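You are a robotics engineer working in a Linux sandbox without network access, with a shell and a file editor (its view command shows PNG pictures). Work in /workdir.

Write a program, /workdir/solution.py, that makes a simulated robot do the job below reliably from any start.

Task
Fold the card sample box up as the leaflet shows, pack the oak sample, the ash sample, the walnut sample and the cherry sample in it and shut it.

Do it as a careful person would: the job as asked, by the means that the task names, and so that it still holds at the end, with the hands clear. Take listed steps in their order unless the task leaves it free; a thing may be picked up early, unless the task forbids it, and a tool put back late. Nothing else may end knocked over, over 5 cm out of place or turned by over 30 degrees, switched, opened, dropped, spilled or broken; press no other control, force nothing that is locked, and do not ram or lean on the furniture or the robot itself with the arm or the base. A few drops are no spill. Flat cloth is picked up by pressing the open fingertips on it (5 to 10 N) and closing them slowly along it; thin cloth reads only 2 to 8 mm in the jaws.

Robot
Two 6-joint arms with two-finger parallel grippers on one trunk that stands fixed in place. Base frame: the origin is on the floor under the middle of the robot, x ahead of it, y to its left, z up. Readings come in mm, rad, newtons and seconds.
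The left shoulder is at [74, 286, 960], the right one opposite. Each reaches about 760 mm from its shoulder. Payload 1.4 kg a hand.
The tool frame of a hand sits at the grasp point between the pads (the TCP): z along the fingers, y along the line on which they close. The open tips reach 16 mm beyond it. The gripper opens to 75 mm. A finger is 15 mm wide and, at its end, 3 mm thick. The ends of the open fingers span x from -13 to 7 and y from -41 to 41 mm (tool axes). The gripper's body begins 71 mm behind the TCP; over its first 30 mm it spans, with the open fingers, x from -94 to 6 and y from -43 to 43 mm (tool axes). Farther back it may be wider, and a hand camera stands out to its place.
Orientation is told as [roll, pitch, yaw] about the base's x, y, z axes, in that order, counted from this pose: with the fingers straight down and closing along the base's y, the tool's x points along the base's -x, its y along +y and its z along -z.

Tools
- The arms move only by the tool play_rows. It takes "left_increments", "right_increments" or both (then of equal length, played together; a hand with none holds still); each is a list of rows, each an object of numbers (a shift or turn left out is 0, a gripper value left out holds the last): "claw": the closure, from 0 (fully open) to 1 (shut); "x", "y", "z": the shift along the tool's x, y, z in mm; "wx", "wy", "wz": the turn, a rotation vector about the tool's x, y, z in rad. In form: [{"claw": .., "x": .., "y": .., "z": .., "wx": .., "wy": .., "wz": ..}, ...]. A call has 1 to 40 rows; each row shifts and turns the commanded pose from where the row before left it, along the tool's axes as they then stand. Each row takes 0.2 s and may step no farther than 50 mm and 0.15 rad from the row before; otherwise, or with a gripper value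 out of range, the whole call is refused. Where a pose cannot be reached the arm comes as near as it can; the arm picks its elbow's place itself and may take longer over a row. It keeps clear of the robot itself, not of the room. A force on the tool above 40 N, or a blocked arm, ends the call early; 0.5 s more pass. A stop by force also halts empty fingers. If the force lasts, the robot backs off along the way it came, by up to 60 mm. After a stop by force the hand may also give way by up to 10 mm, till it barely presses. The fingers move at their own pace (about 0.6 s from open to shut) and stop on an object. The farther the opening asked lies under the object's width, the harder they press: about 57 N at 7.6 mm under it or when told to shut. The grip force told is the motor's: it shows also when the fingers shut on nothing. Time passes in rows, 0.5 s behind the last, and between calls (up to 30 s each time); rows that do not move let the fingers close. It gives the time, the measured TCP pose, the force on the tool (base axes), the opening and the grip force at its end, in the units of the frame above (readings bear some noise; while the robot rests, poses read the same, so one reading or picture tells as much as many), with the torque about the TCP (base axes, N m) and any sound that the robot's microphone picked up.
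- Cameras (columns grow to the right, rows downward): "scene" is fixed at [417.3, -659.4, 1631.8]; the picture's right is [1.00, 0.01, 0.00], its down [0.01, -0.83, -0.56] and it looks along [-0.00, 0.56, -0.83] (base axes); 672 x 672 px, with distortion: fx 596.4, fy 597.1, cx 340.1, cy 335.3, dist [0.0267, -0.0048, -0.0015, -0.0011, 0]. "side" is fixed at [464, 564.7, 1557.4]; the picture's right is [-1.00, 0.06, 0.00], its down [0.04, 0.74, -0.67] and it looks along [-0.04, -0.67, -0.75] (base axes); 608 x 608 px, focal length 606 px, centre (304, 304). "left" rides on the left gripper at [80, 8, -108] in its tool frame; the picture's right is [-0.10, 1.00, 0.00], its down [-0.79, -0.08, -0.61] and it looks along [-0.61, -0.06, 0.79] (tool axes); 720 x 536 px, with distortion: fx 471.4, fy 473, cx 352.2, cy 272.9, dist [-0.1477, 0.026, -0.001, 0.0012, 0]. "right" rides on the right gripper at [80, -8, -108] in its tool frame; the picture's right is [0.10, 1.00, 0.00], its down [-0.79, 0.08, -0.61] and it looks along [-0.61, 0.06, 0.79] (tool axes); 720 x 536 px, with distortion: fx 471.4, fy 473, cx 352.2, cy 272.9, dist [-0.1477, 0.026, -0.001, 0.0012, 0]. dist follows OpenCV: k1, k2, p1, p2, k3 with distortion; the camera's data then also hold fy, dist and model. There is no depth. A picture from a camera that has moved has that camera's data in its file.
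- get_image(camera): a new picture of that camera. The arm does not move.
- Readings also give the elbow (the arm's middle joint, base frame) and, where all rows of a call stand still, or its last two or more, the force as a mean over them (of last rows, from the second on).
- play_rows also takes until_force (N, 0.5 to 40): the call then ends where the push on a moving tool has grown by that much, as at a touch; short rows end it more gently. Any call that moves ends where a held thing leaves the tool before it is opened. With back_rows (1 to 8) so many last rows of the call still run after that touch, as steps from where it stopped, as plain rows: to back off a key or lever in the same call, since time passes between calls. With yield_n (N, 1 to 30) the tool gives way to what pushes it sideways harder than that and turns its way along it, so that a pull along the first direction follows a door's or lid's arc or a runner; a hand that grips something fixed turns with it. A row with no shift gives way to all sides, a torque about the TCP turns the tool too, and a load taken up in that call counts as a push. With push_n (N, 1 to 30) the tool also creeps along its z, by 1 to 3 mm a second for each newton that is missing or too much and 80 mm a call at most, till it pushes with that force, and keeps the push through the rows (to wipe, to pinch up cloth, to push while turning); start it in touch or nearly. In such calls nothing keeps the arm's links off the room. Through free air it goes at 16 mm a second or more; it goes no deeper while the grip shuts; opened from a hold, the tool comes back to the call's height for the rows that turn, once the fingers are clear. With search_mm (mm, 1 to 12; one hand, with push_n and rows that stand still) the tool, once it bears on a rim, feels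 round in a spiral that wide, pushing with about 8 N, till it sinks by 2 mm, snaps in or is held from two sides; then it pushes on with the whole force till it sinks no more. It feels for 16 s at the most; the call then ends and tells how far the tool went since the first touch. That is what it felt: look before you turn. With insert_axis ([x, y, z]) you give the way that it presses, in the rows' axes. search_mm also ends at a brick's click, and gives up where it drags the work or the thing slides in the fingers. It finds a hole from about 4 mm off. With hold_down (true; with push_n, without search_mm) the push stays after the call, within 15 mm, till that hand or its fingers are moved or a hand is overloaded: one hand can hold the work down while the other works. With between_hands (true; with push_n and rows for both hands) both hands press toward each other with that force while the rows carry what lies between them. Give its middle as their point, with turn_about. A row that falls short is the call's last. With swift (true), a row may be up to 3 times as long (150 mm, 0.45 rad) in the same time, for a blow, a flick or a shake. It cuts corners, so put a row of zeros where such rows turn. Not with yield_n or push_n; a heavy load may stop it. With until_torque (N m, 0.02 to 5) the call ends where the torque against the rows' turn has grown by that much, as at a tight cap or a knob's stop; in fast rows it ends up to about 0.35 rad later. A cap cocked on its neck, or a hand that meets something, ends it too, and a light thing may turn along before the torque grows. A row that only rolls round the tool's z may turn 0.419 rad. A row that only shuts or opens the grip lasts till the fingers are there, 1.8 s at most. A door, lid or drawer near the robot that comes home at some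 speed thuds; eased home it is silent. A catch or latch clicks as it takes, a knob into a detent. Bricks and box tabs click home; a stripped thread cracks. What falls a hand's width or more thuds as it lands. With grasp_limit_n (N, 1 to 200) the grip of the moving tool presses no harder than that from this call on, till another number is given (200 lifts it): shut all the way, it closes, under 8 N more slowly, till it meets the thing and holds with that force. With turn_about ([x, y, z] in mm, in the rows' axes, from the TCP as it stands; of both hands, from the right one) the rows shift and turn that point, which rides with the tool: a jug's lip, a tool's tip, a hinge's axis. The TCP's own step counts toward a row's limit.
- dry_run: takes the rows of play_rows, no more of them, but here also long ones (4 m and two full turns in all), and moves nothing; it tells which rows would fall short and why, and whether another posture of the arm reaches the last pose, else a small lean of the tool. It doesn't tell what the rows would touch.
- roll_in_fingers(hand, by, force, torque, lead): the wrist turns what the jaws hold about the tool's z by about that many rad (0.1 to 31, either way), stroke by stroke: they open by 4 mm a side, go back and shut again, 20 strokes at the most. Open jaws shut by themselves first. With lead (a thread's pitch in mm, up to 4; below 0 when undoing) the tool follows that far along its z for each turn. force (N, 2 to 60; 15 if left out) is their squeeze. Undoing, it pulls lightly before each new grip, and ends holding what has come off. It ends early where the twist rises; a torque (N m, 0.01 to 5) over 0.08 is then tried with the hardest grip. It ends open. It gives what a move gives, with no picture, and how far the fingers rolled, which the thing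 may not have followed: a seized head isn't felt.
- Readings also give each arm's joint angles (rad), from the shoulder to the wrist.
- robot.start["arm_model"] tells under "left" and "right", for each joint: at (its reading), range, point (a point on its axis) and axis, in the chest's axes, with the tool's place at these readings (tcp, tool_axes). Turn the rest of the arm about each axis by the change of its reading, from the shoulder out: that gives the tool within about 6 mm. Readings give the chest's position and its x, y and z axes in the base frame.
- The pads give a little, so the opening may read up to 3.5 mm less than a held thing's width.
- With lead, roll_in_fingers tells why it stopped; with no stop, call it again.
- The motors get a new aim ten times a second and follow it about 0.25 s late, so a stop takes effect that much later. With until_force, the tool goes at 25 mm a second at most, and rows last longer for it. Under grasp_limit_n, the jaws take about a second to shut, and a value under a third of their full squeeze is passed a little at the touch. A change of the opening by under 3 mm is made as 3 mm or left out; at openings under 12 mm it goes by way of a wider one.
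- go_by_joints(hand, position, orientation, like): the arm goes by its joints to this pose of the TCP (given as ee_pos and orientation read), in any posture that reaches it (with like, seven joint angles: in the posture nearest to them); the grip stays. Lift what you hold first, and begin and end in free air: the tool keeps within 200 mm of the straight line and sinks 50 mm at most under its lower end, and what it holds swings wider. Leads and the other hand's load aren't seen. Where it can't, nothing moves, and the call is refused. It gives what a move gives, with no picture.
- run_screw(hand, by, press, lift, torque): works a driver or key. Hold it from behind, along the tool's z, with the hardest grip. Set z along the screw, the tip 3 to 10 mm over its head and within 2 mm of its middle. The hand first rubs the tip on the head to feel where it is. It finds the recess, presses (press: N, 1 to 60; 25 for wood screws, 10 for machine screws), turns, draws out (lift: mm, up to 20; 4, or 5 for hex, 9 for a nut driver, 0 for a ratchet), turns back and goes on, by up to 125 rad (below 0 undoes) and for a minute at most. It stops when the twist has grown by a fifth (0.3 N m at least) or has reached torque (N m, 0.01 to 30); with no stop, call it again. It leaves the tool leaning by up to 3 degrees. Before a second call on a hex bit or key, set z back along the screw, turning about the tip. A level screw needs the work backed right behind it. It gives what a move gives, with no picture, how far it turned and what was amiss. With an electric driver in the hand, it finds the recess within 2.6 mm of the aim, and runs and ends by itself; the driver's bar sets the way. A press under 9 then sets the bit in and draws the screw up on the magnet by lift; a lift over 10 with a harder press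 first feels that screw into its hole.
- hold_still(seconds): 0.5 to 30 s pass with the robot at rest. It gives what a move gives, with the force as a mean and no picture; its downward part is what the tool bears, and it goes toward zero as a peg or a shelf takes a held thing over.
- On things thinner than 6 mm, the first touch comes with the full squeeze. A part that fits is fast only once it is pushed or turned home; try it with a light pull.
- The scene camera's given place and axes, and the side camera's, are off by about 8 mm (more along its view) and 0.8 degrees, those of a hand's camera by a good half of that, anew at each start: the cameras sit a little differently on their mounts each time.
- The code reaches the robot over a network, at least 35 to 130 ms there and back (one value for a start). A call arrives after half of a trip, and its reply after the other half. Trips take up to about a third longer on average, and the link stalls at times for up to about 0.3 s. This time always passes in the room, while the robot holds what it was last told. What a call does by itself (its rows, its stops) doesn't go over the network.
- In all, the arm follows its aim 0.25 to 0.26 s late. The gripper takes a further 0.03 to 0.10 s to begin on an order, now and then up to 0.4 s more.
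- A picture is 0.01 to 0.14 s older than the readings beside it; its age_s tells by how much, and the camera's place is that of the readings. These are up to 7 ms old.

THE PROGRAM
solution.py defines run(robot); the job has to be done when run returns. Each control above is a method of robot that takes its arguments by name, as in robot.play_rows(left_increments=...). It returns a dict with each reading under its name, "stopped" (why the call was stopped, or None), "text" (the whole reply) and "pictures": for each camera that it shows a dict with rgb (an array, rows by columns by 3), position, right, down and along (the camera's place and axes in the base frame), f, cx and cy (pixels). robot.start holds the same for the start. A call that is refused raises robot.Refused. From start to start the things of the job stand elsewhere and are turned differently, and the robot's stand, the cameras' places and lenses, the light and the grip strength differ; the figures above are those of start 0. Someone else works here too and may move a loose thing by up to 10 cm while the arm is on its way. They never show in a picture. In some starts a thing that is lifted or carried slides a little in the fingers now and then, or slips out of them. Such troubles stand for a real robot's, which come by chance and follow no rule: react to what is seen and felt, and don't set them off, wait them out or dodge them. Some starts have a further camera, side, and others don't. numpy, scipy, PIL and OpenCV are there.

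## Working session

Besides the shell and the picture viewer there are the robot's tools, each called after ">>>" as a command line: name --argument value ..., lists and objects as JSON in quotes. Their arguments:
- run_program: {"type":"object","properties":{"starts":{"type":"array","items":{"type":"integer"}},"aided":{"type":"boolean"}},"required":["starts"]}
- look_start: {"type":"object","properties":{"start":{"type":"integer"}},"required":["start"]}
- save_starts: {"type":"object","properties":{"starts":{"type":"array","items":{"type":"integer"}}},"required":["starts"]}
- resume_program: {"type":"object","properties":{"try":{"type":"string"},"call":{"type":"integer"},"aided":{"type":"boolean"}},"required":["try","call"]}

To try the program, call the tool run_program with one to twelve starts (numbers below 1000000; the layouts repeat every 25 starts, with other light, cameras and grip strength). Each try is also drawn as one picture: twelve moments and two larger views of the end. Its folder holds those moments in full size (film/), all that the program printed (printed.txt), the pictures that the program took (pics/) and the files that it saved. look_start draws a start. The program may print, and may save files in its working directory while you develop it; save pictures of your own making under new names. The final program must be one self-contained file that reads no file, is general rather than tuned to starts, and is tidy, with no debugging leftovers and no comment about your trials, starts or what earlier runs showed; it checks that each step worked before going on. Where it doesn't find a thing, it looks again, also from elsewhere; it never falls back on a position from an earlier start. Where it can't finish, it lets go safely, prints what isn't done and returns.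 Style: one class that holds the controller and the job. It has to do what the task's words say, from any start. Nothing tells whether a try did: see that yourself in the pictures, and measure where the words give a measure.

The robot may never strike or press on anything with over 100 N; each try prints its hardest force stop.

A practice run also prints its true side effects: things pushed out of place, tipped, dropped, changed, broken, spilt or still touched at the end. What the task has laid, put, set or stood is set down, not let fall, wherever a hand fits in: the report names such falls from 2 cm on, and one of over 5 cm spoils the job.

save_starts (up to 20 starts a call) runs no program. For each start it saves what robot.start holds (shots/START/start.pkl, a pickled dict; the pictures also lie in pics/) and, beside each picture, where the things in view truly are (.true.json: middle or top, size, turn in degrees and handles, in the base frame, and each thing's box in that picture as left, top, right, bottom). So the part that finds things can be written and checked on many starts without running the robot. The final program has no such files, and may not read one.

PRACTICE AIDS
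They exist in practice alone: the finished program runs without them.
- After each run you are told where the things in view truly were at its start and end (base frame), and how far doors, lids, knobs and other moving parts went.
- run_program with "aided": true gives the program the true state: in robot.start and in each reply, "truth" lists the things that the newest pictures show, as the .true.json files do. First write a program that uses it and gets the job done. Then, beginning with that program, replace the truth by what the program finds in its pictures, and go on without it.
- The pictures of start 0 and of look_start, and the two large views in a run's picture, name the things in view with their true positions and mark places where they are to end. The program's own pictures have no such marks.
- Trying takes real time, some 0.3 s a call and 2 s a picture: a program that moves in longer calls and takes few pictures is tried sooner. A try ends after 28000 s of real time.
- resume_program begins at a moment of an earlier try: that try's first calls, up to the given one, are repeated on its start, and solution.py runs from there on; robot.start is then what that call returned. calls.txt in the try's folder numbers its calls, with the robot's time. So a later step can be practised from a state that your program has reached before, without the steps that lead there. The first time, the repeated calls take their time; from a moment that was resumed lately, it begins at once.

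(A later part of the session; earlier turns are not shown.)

```bash
cd /workdir && cat src/3_sight.py src/4_calib.py src/5_spot.py
```

```text
    # ------------------------------------------------------------------ pictures

    def photo(self, camera):
        """A new picture with the best known pose of its camera, and maps of what its pixels show."""
        lens = self.robot.get_image(camera=camera)['pictures'][camera]
        view = SimpleNamespace(camera=camera, lens=lens)
        view.told = frame_of([lens['right'], lens['down'], lens['along']], lens['position'])
        if camera in HANDS:
            view.joints = self.read_joints(camera)
            view.torque = self.gravity(camera, view.joints)
            view.mount = invert(self.chain(camera, view.joints)[0]) @ view.told
        view.pose = self.camera_pose(view)
        self.read_colours(view)
        return view

    def camera_pose(self, view, error=None):
        if view.camera not in HANDS:
            return view.told @ self.fixed_cameras[view.camera]
        error = self.arms[view.camera].error if error is None else error
        return self.corrected(view.camera, view.joints, view.torque, error) @ view.mount @ nudge(error[12:18])

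    def read_colours(self, view):
        """Card and table are both brown, but card is yellower, in light and in shade alike."""
        red, green, blue = np.log(cv2.GaussianBlur(view.lens['rgb'].astype(np.float32), (0, 0), 0.9) + 3).transpose(2, 0, 1)
        colour = np.dstack([2 * green - red - blue, red - blue, green])
        if view.camera not in self.table_colour:
            pixels = self.top_down(view, colour, self.grid((450, 0), (130, 520), 6)).reshape(-1, 3)
            brown = pixels[(pixels[:, 1] > 0.3) & (pixels[:, 2] > 3.6)]
            self.table_colour[view.camera] = np.median(brown[brown[:, 0] < np.percentile(brown[:, 0], 15) + 0.11], 0)
        view.colour = colour - self.table_colour[view.camera]
        yellow, warmth, light = view.colour.transpose(2, 0, 1)
        view.brown = np.clip((warmth + 0.3) / 0.15, 0, 1) * np.clip((light + 1.7) / 0.4, 0, 1)
        view.card = view.brown * np.clip((yellow - 0.095) / 0.08, -1, 1)

    @staticmethod
    def project(view, points, pose=None):
        lens = view.lens
        x, y, z = np.moveaxis(carry(invert(view.pose if pose is None else pose), points), -1, 0)
        x, y = x / np.maximum(z, 1), y / np.maximum(z, 1)
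        k1, k2, p1, p2, k3 = lens.get('dist', np.zeros(5))
        r2 = np.minimum(x * x + y * y, 2)
        scale = 1 + r2 * (k1 + r2 * (k2 + r2 * k3))
        column = x * scale + 2 * p1 * x * y + p2 * (r2 + 2 * x * x)
        row = y * scale + 2 * p2 * x * y + p1 * (r2 + 2 * y * y)
        return np.stack([lens['f'] * column + lens['cx'], lens.get('fy', lens['f']) * row + lens['cy']], -1)

    @staticmethod
    def grid(centre, reach, step, height=0):
        """Points of a level plane over the table, x along the rows and y along the columns."""
        x, y = (middle + step * np.arange(-(half // step), half // step + 1) for middle, half in zip(centre, reach))
        return np.stack(np.meshgrid(x, y, [TABLE + height], indexing='ij'), -1)[:, :, 0]

    def top_down(self, view, image, grid):
        pixels = self.project(view, grid).astype(np.float32)
        return cv2.remap(image.astype(np.float32), pixels[..., 0], pixels[..., 1], cv2.INTER_LINEAR)

    # ------------------------------------------------------------------ seeing the box

    def box_frame(self, place=None):
        """The box frame for a place (x, y, heading of the lid); it is left-handed with the lid on the right."""
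        x, y, lid = self.place if place is None else place
        return frame(np.c_[self.mirror * heading(lid - 90), heading(lid), UP], (x, y, TABLE))

    def posed(self, place, angles):
        box = self.box_frame(place)
        return {name: box @ panel for name, panel in panel_frames(angles).items()}

    def locate(self, views, centre, reach, headings):
        """Search the table for the box's silhouette; give the best place and how much of it is borne out."""
        step, half = 4, 360
        grid = self.grid(centre, np.add(reach, half), step)
        maps = [self.top_down(view, view.card, grid) for view in views]
        best = (-np.inf, None)
        for lid in headings:
            panels, score, area = self.posed((*centre, lid), self.angles), 0, 0
            for view, card in zip(views, maps):
                eye, shape = view.pose[:3, 3], np.zeros((2 * half // step + 1,) * 2, np.uint8)
                for name, pose in panels.items():
                    rays = carry(pose, SLABS[name].corners) - eye
                    shadow = eye + rays * (TABLE - eye[2]) / np.minimum(rays[:, 2:], -20)
                    cells = ((shadow[:, :2] - centre + half) / step)[:, ::-1]
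                    cv2.fillConvexPoly(shape, cv2.convexHull(np.int32(cells * 16)), 1, shift=4)
                border = cv2.dilate(shape, np.ones((7, 7))) - shape
                score = score + cv2.matchTemplate(card, np.float32(shape) - border, cv2.TM_CCORR)
                area += shape.sum() + border.sum()
            row, column = np.unravel_index(score.argmax(), score.shape)
            if score.max() / area > best[0]:
                best = score.max() / area, np.r_[grid[row + half // step, column + half // step, :2], lid]
        return best[1], best[0]

    @staticmethod
    def first_hits(panels, eye, rays, owners):
        """How far each ray goes till it meets a panel other than its own."""
        nearest = np.full(len(rays), np.inf)
        for index, (name, pose) in enumerate(panels.items()):
            planes = SLABS[name].planes
            slope = rays @ (pose[:3, :3] @ planes[:, :3].T) + 1e-9
            reach = -(planes[:, :3] @ carry(invert(pose), eye) + planes[:, 3]) / slope
            enter, leave = np.where(slope < 0, reach, 0).max(1), np.where(slope > 0, reach, np.inf).min(1)
            nearest = np.where((enter < leave) & (owners != index), np.minimum(nearest, enter), nearest)
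        return nearest

    def contours(self, view, panels, names):
        """Points on the rims of these panels that the view shows, against other card or against the room."""
        eye, parts = view.pose[:3, 3], []
        for index, (name, pose) in enumerate(panels.items()):
            if name in names:
                local, normals = SLABS[name].points.copy(), SLABS[name].normals
                to_eye = carry(invert(pose), eye) - local
                local[:, 2] = CARD * ((to_eye[:, 2] > 0) ^ ((to_eye * normals).sum(1) > 0))
                outward = unit(np.cross(np.cross(UP, normals), to_eye))
                outward *= np.sign((outward * (normals + UP * (local[:, 2:] - CARD / 2))).sum(1))[:, None]
                parts.append((np.full(len(local), index), local, carry(pose, local), outward @ pose[:3, :3].T))
        owners, local, points, outward = map(np.concatenate, zip(*parts))
        rays = unit(np.r_[points + 4.5 * outward, points - outward] - eye)
        outside, inside = self.first_hits(panels, eye, rays, np.tile(owners, 2)).reshape(2, -1) - size(points - eye)
        pixels = self.project(view, points)
        across = self.project(view, points + outward) - pixels
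        seen = (outside > 12) & (inside > -5) & (pixels > 4).all(1) & (pixels < np.subtract(view.card.shape[::-1], 5)).all(1)
        seen &= unit(points - eye) @ view.pose[:3, 2] > 0.7
        return SimpleNamespace(owners=owners[seen], local=local[seen], pixels=pixels[seen], normals=unit(across[seen]),
                               scale=size(across[seen]), outer=np.isinf(outside[seen]))

    @staticmethod
    def find_edges(view, rim, reach):
        """Across each contour point, the offset (px) and the strength (0 to 1) of the best edge within reach."""
        spacing = max(0.5, reach / 30)
        offsets = spacing * np.arange(-int(reach / spacing) - 8, int(reach / spacing) + 9)
        lines = rim.pixels[:, None] + offsets[:, None] * rim.normals[:, None]
        card, yellow, light = (map_coordinates(image, [lines[..., 1], lines[..., 0]], order=1, mode='nearest')
                               for image in (view.card, view.colour[..., 0], view.colour[..., 2]))
        mean, glow = uniform_filter1d(card, 7), np.exp(light)
        inner, outer = np.roll(mean, 5, 1), np.roll(mean, -5, 1)
        fall = -gaussian_filter1d(yellow * glow, 1.5, order=1) * 36 * (inner > 0.3) * (outer < 0.3)
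        shade = abs(gaussian_filter1d(light, 1.5, order=1)) * 9 * (np.minimum(inner, outer) > 0.1)
        glow = np.median(glow[:, :len(offsets) // 2], 1)[:, None]
        strength = np.where(rim.outer[:, None], fall / glow, shade)[:, 7:-7]
        rated = np.tanh(strength) * (1 - 0.4 * abs(offsets[7:-7]) / reach)
        peaks = (strength[:, 1:-1] >= strength[:, :-2]) & (strength[:, 1:-1] >= strength[:, 2:])
        rows, best = np.arange(len(lines)), (rated[:, 1:-1] * peaks).argmax(1)
        before, top, after = (strength[rows, best + shift] for shift in range(3))
        fine = np.clip((before - after) / (2 * (before - 2 * top + after) - 1e-9), -0.5, 0.5)
        return offsets[8:-8][best] + spacing * fine, np.clip(top, 0, 1) * peaks[rows, best]

    def fit(self, views, reaches, place_spread, camera_spread, hinges=(), names=PANELS):
        """Fit the box's place, these hinges and the views' poses to the edges, searching ever nearer.

        Gives the share of the outline that the pictures bear out, and how sure the last view's pose is.
        """
        hinges, poses = list(hinges), [view.pose for view in views]
        start = np.r_[self.place, [self.angles[name] for name in hinges]]
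        spread = np.concatenate([place_spread, [6] * len(hinges)] + [camera_spread(view) for view in views])
        change, count = np.zeros(len(spread)), len(start)

        def model(change):
            values = start + change[:count]
            return self.posed(values[:3], {**self.angles, **dict(zip(hinges, values[3:]))})

        for reach in reaches:
            panels = model(change)
            varied = [np.array(list(model(change + 0.01 * row).values())) for row in np.eye(len(change))[:count]]
            slopes, offsets, weights, outer = [], [], [], []
            for index, view in enumerate(views):
                rim = self.contours(view, panels, names)
                offset, strength = self.find_edges(view, rim, reach)
                points = [np.einsum('nij,nj->ni', frames[rim.owners, :3, :3], rim.local) + frames[rim.owners, :3, 3]
                          for frames in varied + [np.array(list(panels.values()))]]
                moved = [(self.project(view, points[i]) - rim.pixels) / 0.01 for i in range(count)]
                moved += [np.zeros_like(rim.pixels)] * 6 * index
                moved += [(self.project(view, points[-1], view.pose @ nudge(1e-4 * row)) - rim.pixels) / 1e-4
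                          for row in np.eye(6)]
                moved += [np.zeros_like(rim.pixels)] * 6 * (len(views) - 1 - index)
                slopes.append((np.array(moved) * rim.normals).sum(-1).T)
                offsets.append(offset)
                weights.append(strength * (strength > 0.3) * np.where(rim.outer, 1, 0.3))
                outer.append(rim.outer & (abs(view.card[tuple(np.int32(rim.pixels[:, ::-1] - 3 * rim.normals[:, ::-1]).T)]) > 0.4))
            slope, offset, weight, outer = map(np.concatenate, (slopes, offsets, weights, outer))
            prior, step = (max(reach, 2) / 2 / spread) ** 2, np.zeros(len(change))
            for sharpness in np.linspace(1, 4, 8):
                trust = weight / (1 + (sharpness * (offset - slope @ step) / max(reach, 4)) ** 2) ** 2
                information = (slope.T * trust) @ slope + np.diag(prior)
                step = np.linalg.solve(information, (slope.T * trust) @ offset - prior * change)
            change += step
            for index, view in enumerate(views):
                view.pose = poses[index] @ nudge(change[count + 6 * index:][:6])
        self.place = (start + change[:count])[:3]
        self.angles.update(zip(hinges, (start + change[:count])[3:]))
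        agreeing = outer & (weight > 0) & (abs(offset - slope @ step) < 1.5)
        return agreeing.sum() / max(outer.sum(), 60), np.linalg.inv(information)[-6:, -6:]

    # ------------------------------------------------------------------ calibration

    def register(self, view):
        """Correct a view's pose by the flat blank; tell how surely, or None if it shows too little of it."""
        place = self.place
        seems, _ = self.locate([view], place[:2], (72, 72), place[2] + np.arange(-9, 10, 3))
        view.pose = self.box_frame() @ invert(self.box_frame(seems)) @ view.pose
        share, doubt = self.fit([view], (30, 20, 12, 8, 5, 3, 2, 2), [1e-3] * 3, lambda _: [12] * 3 + [0.04] * 3)
        self.place = place
        return doubt if share > 0.65 else None

    def calibrate(self):
        """Find the arms' errors, and the blank's places, that best explain all sightings of the blank."""
        places = {sighting.round: sighting.place for sighting in self.sightings}
        guess = np.concatenate([self.arms[hand].error for hand in HANDS] + list(places.values()))
        floor = np.diag([0.6] * 3 + [0.002] * 3) ** 2
        whiteners = [np.linalg.cholesky(np.linalg.inv(sighting.doubt + floor)).T for sighting in self.sightings]

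        def unpack(values):
            return dict(zip(HANDS, values[:48].reshape(2, 24))), dict(zip(places, values[48:].reshape(-1, 3)))

        def misses(values):
            errors, found = unpack(values)
            parts = [(error - ERROR_MEAN) / ERROR_SPREAD for error in errors.values()]
            parts += [(found[key] - places[key]) / (15, 15, 2) for key in places]
            for sighting, whitener in zip(self.sightings, whiteners):
                expected = self.camera_pose(sighting.view, errors[sighting.view.camera])
                parts.append(whitener @ difference(self.box_frame(found[sighting.round]) @ sighting.seen, expected))
            return np.concatenate(parts)

        scale = np.r_[ERROR_SPREAD, ERROR_SPREAD, np.tile((15, 15, 2), len(places))]
        errors, found = unpack(least_squares(misses, guess, loss='soft_l1', f_scale=2, x_scale=scale, ftol=1e-3).x)
        for hand in HANDS:
            self.arms[hand].error = errors[hand]
            self.arms[hand].way = Way(self.true_pose(hand), self.arms[hand].way.gap)
        for sighting in self.sightings:
            sighting.place = self.place = found[sighting.round]
            sighting.view.pose = self.box_frame() @ sighting.seen


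    # ------------------------------------------------------------------ seeing the samples

    def match_sample(self, view, wood, centre, reach, step, headings, height):
        """Match a drawing of a sample to a view; give the best score and place (x, y, heading of its label)."""
        picture = self.top_down(view, view.colour * COLOUR_WEIGHTS, self.grid(centre, [reach + 42] * 2, step, height))
        cells, places = self.grid((0, 0), (42, 42), step)[..., :2], self.grid(centre, (reach, reach), step)
        slant = (view.pose[:2, 3] - centre) * SAMPLE[2] / (view.pose[2, 3] - TABLE)
        tint = (cv2.medianBlur(picture, 5) / COLOUR_WEIGHTS)[42 // step:-(42 // step), 42 // step:-(42 // step)]
        alike = (abs(tint - WOODS[wood]) < (0.08, 0.16, 0.9)).all(-1)
        for other, place in self.samples.items():
            alike &= (other == wood) | (size(places[..., :2] - place[:2]) > 35)
        best = (-1, None)
        for angle in headings:
            axes = np.array([heading(angle)[:2], heading(angle + 90)[:2]]).T

            def patch(middle, sides):
                depth = (np.divide(sides, 2) - abs((cells - middle) @ axes)).min(-1, keepdims=True)
                return np.clip(depth / max(step, 2) + 0.5, 0, 1)

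            face, label = patch(0, SAMPLE[:2]), patch(LABEL[0] * axes[:, 0], LABEL[1:])
            block = np.max([face, patch(slant / 2, SAMPLE[:2]), patch(slant, SAMPLE[:2])], 0)
            drawing = (block - label) * WOODS[wood] + label * LABEL_COLOUR + (block - face) * (0, 0, -0.5)
            score = cv2.matchTemplate(picture, np.float32(drawing * COLOUR_WEIGHTS), cv2.TM_CCOEFF_NORMED) * alike
            cell = np.unravel_index(score.argmax(), score.shape)
            if score[cell] > best[0]:
                best = score[cell], np.r_[places[cell][:2], angle]
        return best

    def spot(self, view, wood, centre, reach=126, height=SAMPLE[2]):
        """Search a view for a sample around this place, first coarsely and then finely."""
        score, place = self.match_sample(view, wood, centre, reach, 3, range(0, 360, 15), height)
        for step, turns in ((2, range(-12, 13, 4)), (1, range(-3, 4))):
            if score > 0.45:
                score, place = self.match_sample(view, wood, place[:2], 4 * step, step, place[2] + turns, height)
        return score, place
```

```bash
cd /workdir && cat src/6_survey.py src/7_samples.py && cat wrap.py
```

```text
    # ------------------------------------------------------------------ getting about

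    def way(self, point, along=-UP, side=-U, gap=None, force=ZERO, pad=None, free=(), place=None):
        """A way point from box coordinates.  With `pad`, the point is the end of the pad on that side."""
        box, at = self.box_frame(place), TIP
        axes = box[:3, :3]
        pose = tool_pose(carry(box, point), axes @ along, axes @ side, ZERO)
        if pad is not None:
            at = TIP + (np.clip(-100 * pose[2, 0], -5, 6.5), np.sign(pose[:3, 1] @ axes @ pad) * gap / 2, 0)
        return Way(pose @ frame(origin=-at), gap, axes @ force, at, [axes @ direction for direction in free])

    def stance(self, u, v, z, lean_u, lean_v, side, **more):
        return self.way((u, v, z), (lean_u, lean_v, -1), heading(side), **more)

    def shifted(self, way, along_v, height):
        return raised(way._replace(pose=frame(origin=along_v * heading(self.place[2])) @ way.pose), height)

    def corners(self, place=None):
        panels = self.posed(self.place if place is None else place, self.angles)
        return np.concatenate([carry(pose, SLABS[name].corners) for name, pose in panels.items()])

    def retire(self, hand):
        """Take a hand to its own end of the box, from where its camera sees the whole of it."""
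        goal = self.stance(*WATCH[hand == self.rear], gap=0, place=self.home)
        if abs(self.arms[hand].way.pose - goal.pose).max() > 0.01:
            self.travel(hand, goal._replace(gap=None))
            self.move({hand: goal})

    @staticmethod
    def lookout(hand, x, y, side):
        sign = 1 if hand == 'left' else -1
        return Way(tool_pose(np.array([x, sign * y, TABLE + 250]), -UP, heading(sign * side)), 75)

    def look_out(self, lookout):
        """Take both hands to a lookout, and a picture with each of the fixed cameras."""
        for hand in HANDS:
            self.travel(hand, self.lookout(hand, *lookout))
        return [self.photo(camera) for camera in self.fixed_cameras]

    def look(self, hinges=()):
        """Take new pictures of the box from both ends and fit the model to them."""
        for hand in HANDS:
            self.retire(hand)
        self.track([self.photo(camera) for camera in (*HANDS, 'scene')], hinges)

    def track(self, views, hinges):
        pass

    # ------------------------------------------------------------------ the survey

    def find_blank(self):
        for lookout in LOOKOUTS:
            found = [self.locate([view], np.array([450, 0]), (200, 360), range(0, 360, 6)) + (view,)
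                     for view in self.look_out(lookout)]
            self.place, score, view = max(found, key=lambda match: match[1])
            if score > 0.6:
                self.fit([view], (8, 5, 3, 2), (10, 10, 5), lambda _: [1e-3] * 3 + [1e-6] * 3)
                return
        raise RuntimeError('the blank is nowhere to be seen')

    def sight_blank(self, count, lift):
        """Calibrate all cameras and both arms on the flat blank, and start again if it is moved meanwhile."""
        for _ in range(3):
            self.find_blank()
            before, sightings = self.place, []
            for hand, stances in zip((self.front, self.rear), SIGHTS):
                for stance in stances[:count]:
                    self.travel(hand, raised(self.stance(*stance, gap=75, place=self.home), lift))
                    view = self.photo(hand)
                    doubt = self.register(view)
                    if doubt is not None:
                        sightings.append(SimpleNamespace(view=view, doubt=doubt, round=len(self.sightings), place=before,
                                                         seen=invert(self.box_frame()) @ view.pose))
                self.travel(hand, self.lookout(hand, *LOOKOUTS[0]))
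            self.find_blank()
            if size(self.place[:2] - before[:2]) < 8 and abs(wrap(self.place[2] - before[2])) < 2:
                self.sightings += sightings
                if all(sum(seen.view.camera == hand for seen in self.sightings) >= 4 for hand in HANDS):
                    self.calibrate()
                    for view in self.look_out(LOOKOUTS[0]):
                        if self.register(view) is not None:
                            self.fixed_cameras[view.camera] = invert(view.told) @ view.pose
                    return
            count += 3
        raise RuntimeError('the hand cameras do not see the blank well enough')

    def find_table_edge(self):
        """The x of the table's near edge, from the pictures that were taken over the table."""
        grid, votes = self.grid((260, 0), (110, 450), 2), 0
        for view in (sighting.view for sighting in self.sightings if sighting.view.pose[0, 3] > 300):
            table, floor = (self.top_down(view, image, grid) for image in (view.card < -0.3, view.colour[..., 1] < -0.3))
            votes = votes + (table[3:] * floor[:-3]).sum(1)
        return grid[np.argmax(gaussian_filter1d(votes, 1)), 0, 0] + 3

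    def survey(self):
        """Find the blank and choose its working place: its near edges lie well on or well off the table."""
        for hand in HANDS:
            self.anchor(hand)
        self.find_blank()
        self.mirror = 1 if sin(self.place[2]) > 0 else -1
        self.rear, self.front = HANDS[::self.mirror]
        self.home = np.array([390.0, -115 * self.mirror, 93 * self.mirror])
        self.sight_blank(6, 70)
        edge = self.table_edge = self.find_table_edge()
        self.home[0] = max(390, edge + 159) if edge < 257 else np.clip(390, edge + 85, edge + 125)
        self.find_samples(WOODS)

    def find_samples(self, woods):
        """Search the whole table for these samples, from one lookout after the other."""
        tiles = [(x, y) for x in (370, 620) for y in range(-560, 600, 224)]
        for wood in woods:
            self.samples.pop(wood, None)
        for lookout in LOOKOUTS:
            views = self.look_out(lookout) + [self.photo(hand) for hand in HANDS]
            for wood in (wood for wood in woods if wood not in self.samples):
                score, place = max((self.spot(view, wood, tile) for view in views for tile in tiles),
                                   key=lambda match: match[0])
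                if score > 0.77:
                    self.samples[wood] = place
            if all(wood in self.samples for wood in woods):
                return
        raise RuntimeError('a sample is nowhere to be seen')

    # ------------------------------------------------------------------ handling the samples

    @staticmethod
    def grasp(place, turn, lean, height=0, gap=None):
        """The jaws around a sample, the camera side `turn` from its label, the fingers leaning away from that."""
        side = heading(place[2] + turn)
        point = np.r_[place[:2], TABLE + 3.5 + 6 * sin(lean) + height]
        return Way(tool_pose(point, -UP * cos(lean) - side * sin(lean), side), gap)

    def choose_grasp(self, hand, place, turns, leans):
        to_shoulder = self.arms[hand].points[0] - np.r_[place[:2], TABLE]
        for lean in leans:
            for turn in sorted(turns, key=lambda turn: -heading(place[2] + turn) @ to_shoulder):
                if self.reaches(hand, self.grasp(place, turn, lean), 2):
                    return turn, lean
        return None

    def hover(self, hand, wood, turns, leans):
        """Go over a sample and follow it until it lies where it is expected; give the grasp, if one reaches."""
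        for _ in range(4):
            expected = self.samples[wood]
            grasp = self.choose_grasp(hand, expected, turns, leans)
            if grasp is None:
                break
            self.travel(hand, self.grasp(expected, *grasp, 80, 75))
            score, place = self.spot(self.photo(hand), wood, expected[:2])
            if score < 0.74:
                self.find_samples([wood])
                continue
            self.samples[wood] = place
            if size(place[:2] - expected[:2]) < 20 and abs(wrap(place[2] - expected[2])) < 15:
                return grasp
        return None

    def transfer(self, hand, wood, grasp, goal, floor=0):
        """Take a sample and set it down with the camera side as `goal` says; tell whether it got there."""
        place, (turn, lean) = self.samples[wood], grasp
        width, goal = SAMPLE[0 if turn % 180 else 1], goal - (0, 0, turn)

        def grips():
            return abs(self.read_gap(hand) - width) < 6

        self.move({hand: self.grasp(place, *grasp, 28, 75)})
        self.servo({hand: self.grasp(place, *grasp, 0, 75)}, step=14)
        self.move({hand: [self.grasp(place, *grasp, 0, 0)] * 6}, grasp_limit_n=200)
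        self.way_back[hand] = self.grasp(place, *grasp)
        if grips():
            self.move({hand: self.grasp(place, *grasp, 35)}, step=12)
        if grips():
            self.travel(hand, self.grasp(goal, *grasp, floor + 28))
        if not grips():
            raise RuntimeError(f'the {wood} sample is not in the jaws')
        self.servo({hand: self.grasp(goal, *grasp, floor + 24)})
        self.servo({hand: self.grasp(goal, *grasp, floor)}, step=8, settle=1)
        arrived, gap = grips(), width + (6 if floor else 16)
        del self.way_back[hand]
        self.move({hand: [self.grasp(goal, *grasp, floor, gap)] * 3 + [self.grasp(goal, *grasp, 75, gap)]})
        self.samples[wood] = np.r_[goal[:2], wrap(goal[2])]
        return arrived

    def room_at(self, point, places):
        """How far a point is from the ground that the box covers on its way through these places."""
        hull = cv2.convexHull(np.float32(np.concatenate([self.corners(place)[:, :2] for place in places])))
        return -cv2.pointPolygonTest(hull, tuple(map(float, point[:2])), True)

    def sweep(self):
        return [self.toward_home(part) for part in (0, 0.5, 1)]

    def set_aside(self, hand, wood):
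        """Move a sample to a free spot near this hand's shoulder, clear of the box and of its working place."""
        grasp = self.hover(hand, wood, (0, 90, 180, 270), range(6, 43, 6))
        if grasp is None:
            raise RuntimeError(f'the {wood} sample is out of reach')
        shoulder, sweep = self.arms[hand].points[0], self.sweep()
        others = np.array([place[:2] for other, place in self.samples.items() if other != wood])
        middle = np.array([420, 1.3 * shoulder[1]])
        for spot in sorted(self.grid(middle, (90, 120), 15)[..., :2].reshape(-1, 2), key=lambda spot: size(spot - middle)):
            goal = np.r_[spot, np.degrees(np.arctan2(*(shoulder[:2] - spot)[::-1]))]
            if (spot[0] > self.table_edge + 55 and size(others - spot).min() > 100 and self.room_at(spot, sweep) > 75
                    and self.reaches(hand, self.grasp(goal, 0, grasp[1]), 2)):
                self.transfer(hand, wood, grasp, goal)
                return
        raise RuntimeError(f'there is no free spot for the {wood} sample')

    def hand_for(self, wood):
        """Each hand sees to the two samples on its own side."""
        return 'left' if sorted(self.samples, key=lambda other: self.samples[other][1]).index(wood) > 1 else 'right'

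    def make_room(self, wood):
        hand = self.hand_for(wood)

        def clear():
            place = self.samples[wood]
            return self.room_at(place, self.sweep()) > 45 and self.room_at(place, [self.home]) > 65

        def check():
            self.find_samples([wood])

        self.step(f'moving the {wood} sample out of the way', clear, lambda _: self.set_aside(hand, wood), check)

    def pack(self, hand, wood, u):
        """Set a sample on the floor of the box, its long side across, in this hand's half."""
        v, lean = (-23, 8) if hand == self.front else (30, 21)

        def slot():
            return np.r_[carry(self.box_frame(), (u, v, 0))[:2], self.place[2] + 90 * self.mirror]

        def put_in(_):
            grasp = self.hover(hand, wood, (0, 180), [lean])
            if grasp is None:
                self.set_aside(hand, wood)
            else:
                self.transfer(hand, wood, grasp, slot(), CARD)

        def check():
            if size(self.samples[wood][:2] - slot()[:2]) < 10:
                score, place = self.spot(self.photo(hand), wood, slot()[:2], 18, CARD + SAMPLE[2])
                print('in box', wood, score, place - slot() if place is not None else None)
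                self.packed.add(wood)
            else:
                self.find_samples([wood])
            self.look()

        self.step(f'packing the {wood} sample', lambda: wood in self.packed, put_in, check, tries=6)
"""dev wrapper round final.BoxPacker: truth logging/override, trace, checkpoints"""
import os,re,pickle,shutil,time,traceback,copy
os.environ['OMP_NUM_THREADS']=os.environ['OPENBLAS_NUM_THREADS']='1'
import numpy as np,cv2
cv2.setNumThreads(1)
import final
from final import *
np.set_printoptions(precision=1,suppress=True,linewidth=200)
SHORT={n:''.join(w[0] for w in n.split()) for n in HINGES}; SHORT.update({'far side':'fs','flap':'flap','lid':'lid','far wing':'Fw','near wing':'Nw'})
I=lambda v:str(np.round(v).astype(int).tolist()).replace(' ','')
def tname(n,mirror):
    far,near=('right','left')[::mirror]
    return {'flap':'lid flap'}.get(n,n.replace('wing','lid wing').replace('far',far).replace('near',near))
class Proxy:
    def __init__(s,robot): s.r=robot; s.start=robot.start; s.Refused=robot.Refused; s.T={}; s.seen=set(); s.calls=0; s.dev=None; s.note(robot.start)
    def note(s,r):
        for l in r.get('text','').split('\n'):
            if re.search('sound|click|hear|thud|micro',l): print('   SOUND',l[:150])
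        if 'truth' not in r: return
        s.seen=set()
        for t in r['truth']:
            n=t['name'].replace('card sample box','').strip(); o=s.T.get(n); s.T[n]=t; s.seen.add(n)
            if o and (n=='' or 'sample' in n) and s.dev and size(np.subtract(o['centre'],t['centre']))>20 and s.dev.act not in('slide','transfer'): print('   JUMP',n or 'box',I(o['centre']),I(t['centre']),'call',s.calls,s.dev.act)
    def __getattr__(s,name):
        def call(**kw):
            r=getattr(s.r,name)(**kw); s.calls+=1; s.note(r)
            if s.dev and 'left_ee_pos' in r: s.dev.reading=r; s.dev.trace()
            if name=='get_image': r['pictures'][kw['camera']]['call']=s.calls
            return r
        return call
class Dev(BoxPacker):
    vision=False; fake=False; stop=None; act=''
    def __init__(s,robot,ck=None):
        p=Proxy(robot); s.G=np.eye(4); s.count=0; s.skip=0; s.depth=0; s.looks=0; s.t0=time.time()
        if ck:
            o=pickle.load(open(ck,'rb')); p.T,p.calls=o.pop('T'),o.pop('calls'); p.start=dict(robot.start,pictures=o.pop('cams')); s.__dict__.update(o); s.skip=s.count; s.count=0; s.t0=time.time()
            s.robot=p; s.troubles=(RuntimeError,robot.Refused); print('resumed at call',p.calls)
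            if 'left_ee_pos' in robot.start and not s.fake: assert np.allclose(robot.start['left_ee_pos'],s.reading['left_ee_pos'],atol=3),'wrong checkpoint'
        else: super().__init__(p)
        p.dev=s
        if not s.fake: shutil.copy('/workdir/final.py','final_used.py')
    def true_place(s):
        T=s.robot.T; b=T['']; a=np.radians(b['yaw']); c=complex(*b['centre'][:2]); seen=s.robot.seen
        pv={'left side':(-91.6,0),'right side':(91.6,0),'front wall':(0,-76.6),'back wall':(0,76.6)}; flat=lambda n:n in seen and abs(T[n]['now'])<3
        if flat('back wall'): pv['lid']=(0,124.5)
        if flat('back wall') and flat('lid'): pv['lid flap']=(0,267.6)
        if flat('front wall'): pv['wall top']=(0,-124.5)
        A=np.array([complex(*p) for n,p in pv.items() if n in seen]+[0]); Z=np.array([complex(*T[n]['pivot'][:2]) for n in pv if n in seen]+[c])
        if len(A)>=4: a=np.angle(((Z-Z.mean())*np.conj(A-A.mean())).sum()); c=Z.mean()-A.mean()*np.exp(1j*a)
        return s.mine(np.array([c.real,c.imag,np.degrees(a)+90]))
    def mine(s,p): return np.r_[carry(s.G,[p[0],p[1],0])[:2],wrap(p[2]+np.degrees(np.arctan2(s.G[1,0],s.G[0,0])))]
    def true_angles(s): return {n:float(s.robot.T.get(tname(n,s.mirror),{}).get('now',0)) for n in HINGES}
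    def true_sample(s,w): t=s.robot.T[w+' sample']; return s.mine([*t['centre'][:2],t['yaw']-90])
    def ang(s,A,seen=False): return ' '.join('%s=%.0f'%(SHORT[n],a) for n,a in A.items() if abs(a)>1.5 and (not seen or tname(n,s.mirror) in s.robot.seen))
    def trace(s):
        if s.fake or '' not in s.robot.T or not hasattr(s,'doing'): return
        B=s.box_frame(); o=[]
        for h in(s.front,s.rear):
            a=s.arms[h]; w=a.way; T=s.true_pose(h); q=s.read_joints(h); J=s.jacobian(h,q,w.at)[1][:3]/1000
            F=np.linalg.lstsq(J.T/(STIFFNESS*FRICTION)[:,None],(a.sent_joints-q)/FRICTION,rcond=None)[0]; R=B[:3,:3].T
            o.append('p%s e%s F%s w%s g%.0f'%(I(carry(invert(B),carry(w.pose,w.at))),I(R@(carry(T,w.at)-carry(w.pose,w.at))),I(R@F),I(R@(w.force+a.extra)),s.read_gap(h)))
        p=s.true_place()
        with open('trace.txt','a') as f: print(s.robot.calls,s.act,'|',' | '.join(o),'| box',I(np.r_[carry(invert(B),[*p[:2],0])[:2],wrap(p[2]-s.place[2])]),s.robot.T[''].get('tilt') or '',s.ang(s.true_angles(),True),file=f)
    def survey(s):
        if s.skip: return
        super().survey()
        if '' in s.robot.T: print('edge %d home %s'%(s.table_edge,I(s.home)),'samples err',[I(np.r_[(p-s.true_sample(w))[:2],wrap((p-s.true_sample(w))[2])]) for w,p in s.samples.items() if w+' sample' in s.robot.T])
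        s.count=0; s.save('survey')
    def sight_blank(s,*a):
        if s.skip and s.count<=s.skip and s.skip>5: return
        s.act='sight'; super().sight_blank(*a)
    def calibrate(s):
        super().calibrate(); o=''
        if '' in s.robot.T: s.G=np.eye(4); p=s.true_place(); s.G=s.box_frame()@invert(s.box_frame(p)); o='place err %s'%(s.place-p)
        for h in HANDS:
            E=np.array([difference(x.view.pose,s.camera_pose(x.view)) for x in s.sightings if x.view.camera==h]); o+=' | %s n%d res %s cam %s'%(h[0],len(E),np.median(abs(E[:,:3]),0),s.arms[h].error[12:15])
        print('calib',o)
        pickle.dump([(s.light(x.view),x.doubt,x.seen,x.round,x.place) for x in s.sightings],open('sightings.pkl','wb'))
    @staticmethod
    def light(v): return SimpleNamespace(**{k:x for k,x in vars(v).items() if k not in('colour','card','brown','lens')},lens={k:x for k,x in v.lens.items() if k!='rgb'})
    def track(s,views,hinges):
        if '' not in s.robot.T: return super().track(views,hinges)
        place,A=s.true_place(),s.true_angles(); s.looks+=1
        pickle.dump(dict(views=[s.light(v) for v in views],colour=s.table_colour,prior=(s.place.copy(),dict(s.angles)),true=(place,A),hinges=hinges,mirror=s.mirror,doing=s.doing,act=s.act,home=s.home,packed=set(s.packed)),open('look_%02d.pkl'%s.looks,'wb'))
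        ch={n:a for n,a in A.items() if abs(a-s.told.get(n,0))>2.5} if hasattr(s,'told') else A; s.told=A
        o='%d %s> %s %s'%(s.robot.calls,s.act,I(np.r_[(place-s.home)[:2],wrap(place[2]-s.home[2])]),' '.join('%s=%.0f'%(SHORT[n],a) for n,a in ch.items() if abs(a)>1.5 or hasattr(s,'first')))
        s.first=1
        if s.vision:
            super().track(views,hinges); o+=' | err %s %s'%(np.r_[(s.place-place)[:2],wrap(s.place[2]-place[2])],' '.join('%s%+.0f'%(SHORT[n],s.angles[n]-a) for n,a in A.items() if abs(s.angles[n]-a)>3.5))
        else: s.place,s.angles=place,A
        print(o)
    def step(s,doing,*a,**k):
        if s.depth: return super().step(doing,*a,**k)
        s.count+=1
        if s.count<=s.skip: return
        if s.stop and s.stop in doing: raise KeyboardInterrupt
        s.depth=1; n=s.robot.calls
        try: super().step(doing,*a,**k)
        finally: s.depth=0
        if s.robot.calls>n: s.save(doing)
    def save(s,doing):
        if s.fake: return
        o={k:v for k,v in s.__dict__.items() if k not in('robot','troubles')}; o['reading']={k:v for k,v in s.reading.items() if k!='pictures'}
        o['sightings']=[SimpleNamespace(**dict(vars(x),view=s.light(x.view))) for x in s.sightings]
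        if doing=='survey': o['count']=1e-9
        pickle.dump(dict(o,T=s.robot.T,calls=s.robot.calls,cams=dict.fromkeys(s.robot.start['pictures'])),open('ck_%04d.pkl'%s.robot.calls,'wb'))
        with open('steps.txt','a') as f: print(s.robot.calls,doing,'%.0fs'%(time.time()-s.t0),file=f)
    def back_off(s):
        print('   back_off at call',s.robot.calls,s.act); super().back_off()
def _tag(name):
    def f(s,*a,**k):
        s.act=name; return getattr(super(Dev,s),name)(*a,**k)
    setattr(Dev,name,f)
for n in 'slide pinch fold_side fold_ear right_side raise_front lock_front fold_wing fold_flap break_back raise_back shut transfer hover'.split(): _tag(n)
def go(robot,cks=None,**kw):
    st=int(re.search(r'start(\d+)',os.getcwd()).group(1)) if 'start' in os.getcwd() else -1; ck=(cks or {}).get(st)
    for k,v in kw.items(): setattr(Dev,k,v)
    import sys; out=sys.stdout; sys.stdout=open('log.txt','w',buffering=1)
    s=Dev(robot,ck and '/workdir/runs/%03d_start%d/ck_%04d.pkl'%(ck[0],st,ck[1]))
    try: s.finish()
    except KeyboardInterrupt: print('stop')
    except Exception: print(traceback.format_exc()[-1200:])
    print('calls',s.robot.calls,'real %.0f s cpu %.0f s'%(time.time()-s.t0,time.process_time())); sys.stdout=out; print(s.doing)
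```

```bash
cd /workdir && ls runs | tail -12; for d in runs/058_start*; do echo == $d; cat $d/log.txt; cat $d/steps.txt; done
```

```text
049_start12
050_start12
051_start12
052_start12
053_start12
054_start12
055_start12
056_start12
057_start12
058_start0
058_start23
058_start4
== runs/058_start0
calib place err [-12.2   2.6   0.6] | l n6 res [0.8 1.2 0.4] cam [-2.1 -3.7 -0.5] | r n6 res [0.3 0.8 0.7] cam [-0.6  4.9  0.3]
edge 247 home [406,-115,93] samples err ['[0,0,0]', '[1,2,-1]', '[-1,0,0]', '[1,2,1]']
149 slide> [8,3,-6] 
172 slide> [9,2,-1] 
calib place err [-18.6   3.3   0.5] | l n15 res [0.7 0.6 0.7] cam [-1.9 -3.5 -0.8] | r n15 res [0.7 0.6 0.6] cam [-0.9  5.   0.3]
242 pinch> [7,1,-1] fs=4
Stopped while creasing the far side: stopped in row 5 (right hand): the force on the tool passed its limit at 40 N (the readings are from after the stop); the commanded pose is now the measured one
   back_off at call 251 pinch
261 pinch> [5,1,-1] fs=11
278 pinch> [0,2,-1] 
295 pinch> [-5,3,-2] 
312 pinch> [-6,4,-2] ns=10
332 pinch> [-6,5,-2] iw=20
350 pinch> [-2,4,-3] Fw=10
Stopped while sliding the box to its working place: stopped in row 1 (right hand): the force on the tool passed its limit at 40 N (the readings are from after the stop); the commanded pose is now the measured one
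   back_off at call 354 slide
365 slide> [-2,5,-2] 
383 pinch> [-6,3,-2] 
401 pinch> [-8,3,-2] Nw=11
419 pinch> [-7,5,-2] flap=12
459 fold_side> [-8,4,-2] fs=81 ffe=-7 fbe=-7
499 fold_side> [-7,4,-2] ns=83 nfe=-16 nbe=-16
535 fold_ear> [-7,4,-2] fs=70 fbe=79
573 fold_ear> [-7,4,-2] ns=74 nbe=85
607 fold_ear> [-7,4,-1] fs=73 ffe=82
644 fold_ear> [-7,4,-1] ns=71 nfe=82
668 right_side> [-8,3,-2] fs=82
691 right_side> [-12,2,-5] 
715 right_side> [-19,2,-8] 
735 slide> [-15,2,-5] 
755 slide> [-11,1,-5] 
780 right_side> [-20,2,-9] 
Not finished: gave up while setting the far side upright (4 tries did not do it); this and the later steps are not done.
   back_off at call 780 right_side
calls 782 real 1374 s cpu 55 s
50 survey 110s
75 moving the oak sample out of the way 148s
98 moving the cherry sample out of the way 181s
120 moving the walnut sample out of the way 211s
172 sliding the box to its working place 290s
261 creasing the far side 474s
312 creasing the near side 573s
332 creasing the inner wall 615s
350 creasing the far wing 651s
401 creasing the near wing 742s
419 creasing the flap 778s
459 folding the far side up 848s
499 folding the near side up 908s
535 folding the far back ear in 965s
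573 folding the near back ear in 1025s
607 folding the far front ear in 1082s
644 folding the near front ear in 1142s
== runs/058_start23
calib place err [-16.1  -2.5   0.5] | l n4 res [0.8 1.3 1.9] cam [  6.1  -4.6 -10.1] | r n6 res [0.2 0.5 0.7] cam [-3.8  3.9 -5.2]
edge 293 home [390,-115,93] samples err ['[0,-1,0]', '[3,3,0]', '[-1,0,0]', '[0,14,-1]']
122 slide> [27,-4,-9] 
148 slide> [12,0,-5] 
171 slide> [10,1,-2] 
191 slide> [-1,1,-1] 
calib place err [-26.3   0.5   0. ] | l n13 res [1.5 2.4 1. ] cam [ 5.5 -5.7 -8.3] | r n15 res [0.5 0.4 0.5] cam [-3.8  4.1 -5.2]
260 pinch> [-6,3,-1] fs=5
Stopped while creasing the far side: stopped in row 3 (right hand): the force on the tool passed its limit at 40 N (the readings are from after the stop); the commanded pose is now the measured one
   back_off at call 263 pinch
273 pinch> [-8,3,-1] 
290 pinch> [-21,4,-6] fs=8
311 slide> [-2,3,-1] 
328 pinch> [-12,3,-3] fs=14
348 slide> [1,0,0] 
365 pinch> [-5,1,0] 
382 pinch> [-11,3,-1] 
402 slide> [2,0,0] 
419 pinch> [-4,1,-1] 
436 pinch> [-9,2,-1] 
Not finished: gave up while creasing the near side (4 tries did not do it); this and the later steps are not done.
   back_off at call 436 pinch
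calls 438 real 771 s cpu 42 s
50 survey 110s
76 moving the walnut sample out of the way 150s
191 sliding the box to its working place 309s
328 creasing the far side 584s
== runs/058_start4
calib place err [ -8.7  -5.4 359.4] | l n5 res [0.7 0.3 0.9] cam [ 4.  -1.7 -4.9] | r n6 res [0.4 0.6 0.5] cam [4.8 0.5 9. ]
edge 249 home [408,115,-93] samples err ['[-1,-2,1]', '[2,7,2]', '[-3,0,0]', '[1,0,1]']
124 slide> [26,-5,-4] 
147 slide> [4,0,-1] 
calib place err [-12.3  -5.  359. ] | l n14 res [1.  0.5 0.6] cam [ 4.2 -1.2 -4.5] | r n15 res [0.5 0.4 0.5] cam [4.7 0.4 9.7]
217 pinch> [5,0,-2] fs=5
234 pinch> [-1,-1,0] fs=17
251 pinch> [-6,-2,0] ns=3
268 pinch> [-3,-3,-1] ns=10
288 pinch> [-6,-16,-1] wt=3 iw=21
306 pinch> [-8,-14,-2] Fw=16
323 slide> [0,-5,0] 
341 pinch> [0,-5,0] Nw=15
359 pinch> [0,-4,0] flap=16
399 fold_side> [-1,-4,0] fs=81 ffe=-6 fbe=-7
436 fold_side> [0,-3,0] ns=84 nfe=-23 nbe=-23
470 fold_ear> [0,-3,0] fs=69 fbe=80
511 fold_ear> [0,-3,0] ns=78 nbe=87
545 fold_ear> [-1,-3,0] fs=73 ffe=84
578 fold_ear> [-1,-3,0] ns=73 nfe=78
603 fold_ear> [-1,-2,0] nfe=87
627 right_side> [-2,-2,1] fs=82
650 right_side> [-4,-1,2] 
674 right_side> [-11,0,6] 
699 right_side> [-20,-1,10] 
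Not finished: gave up while setting the far side upright (4 tries did not do it); this and the later steps are not done.
   back_off at call 699 right_side
calls 701 real 1282 s cpu 51 s
50 survey 111s
76 moving the ash sample out of the way 152s
97 moving the walnut sample out of the way 181s
147 sliding the box to its working place 256s
234 creasing the far side 458s
268 creasing the near side 527s
288 creasing the inner wall 570s
306 creasing the far wing 605s
341 creasing the near wing 665s
359 creasing the flap 705s
399 folding the far side up 772s
436 folding the near side up 840s
470 folding the far back ear in 894s
511 folding the near back ear in 954s
545 folding the far front ear in 1011s
603 folding the near front ear in 1110s
```

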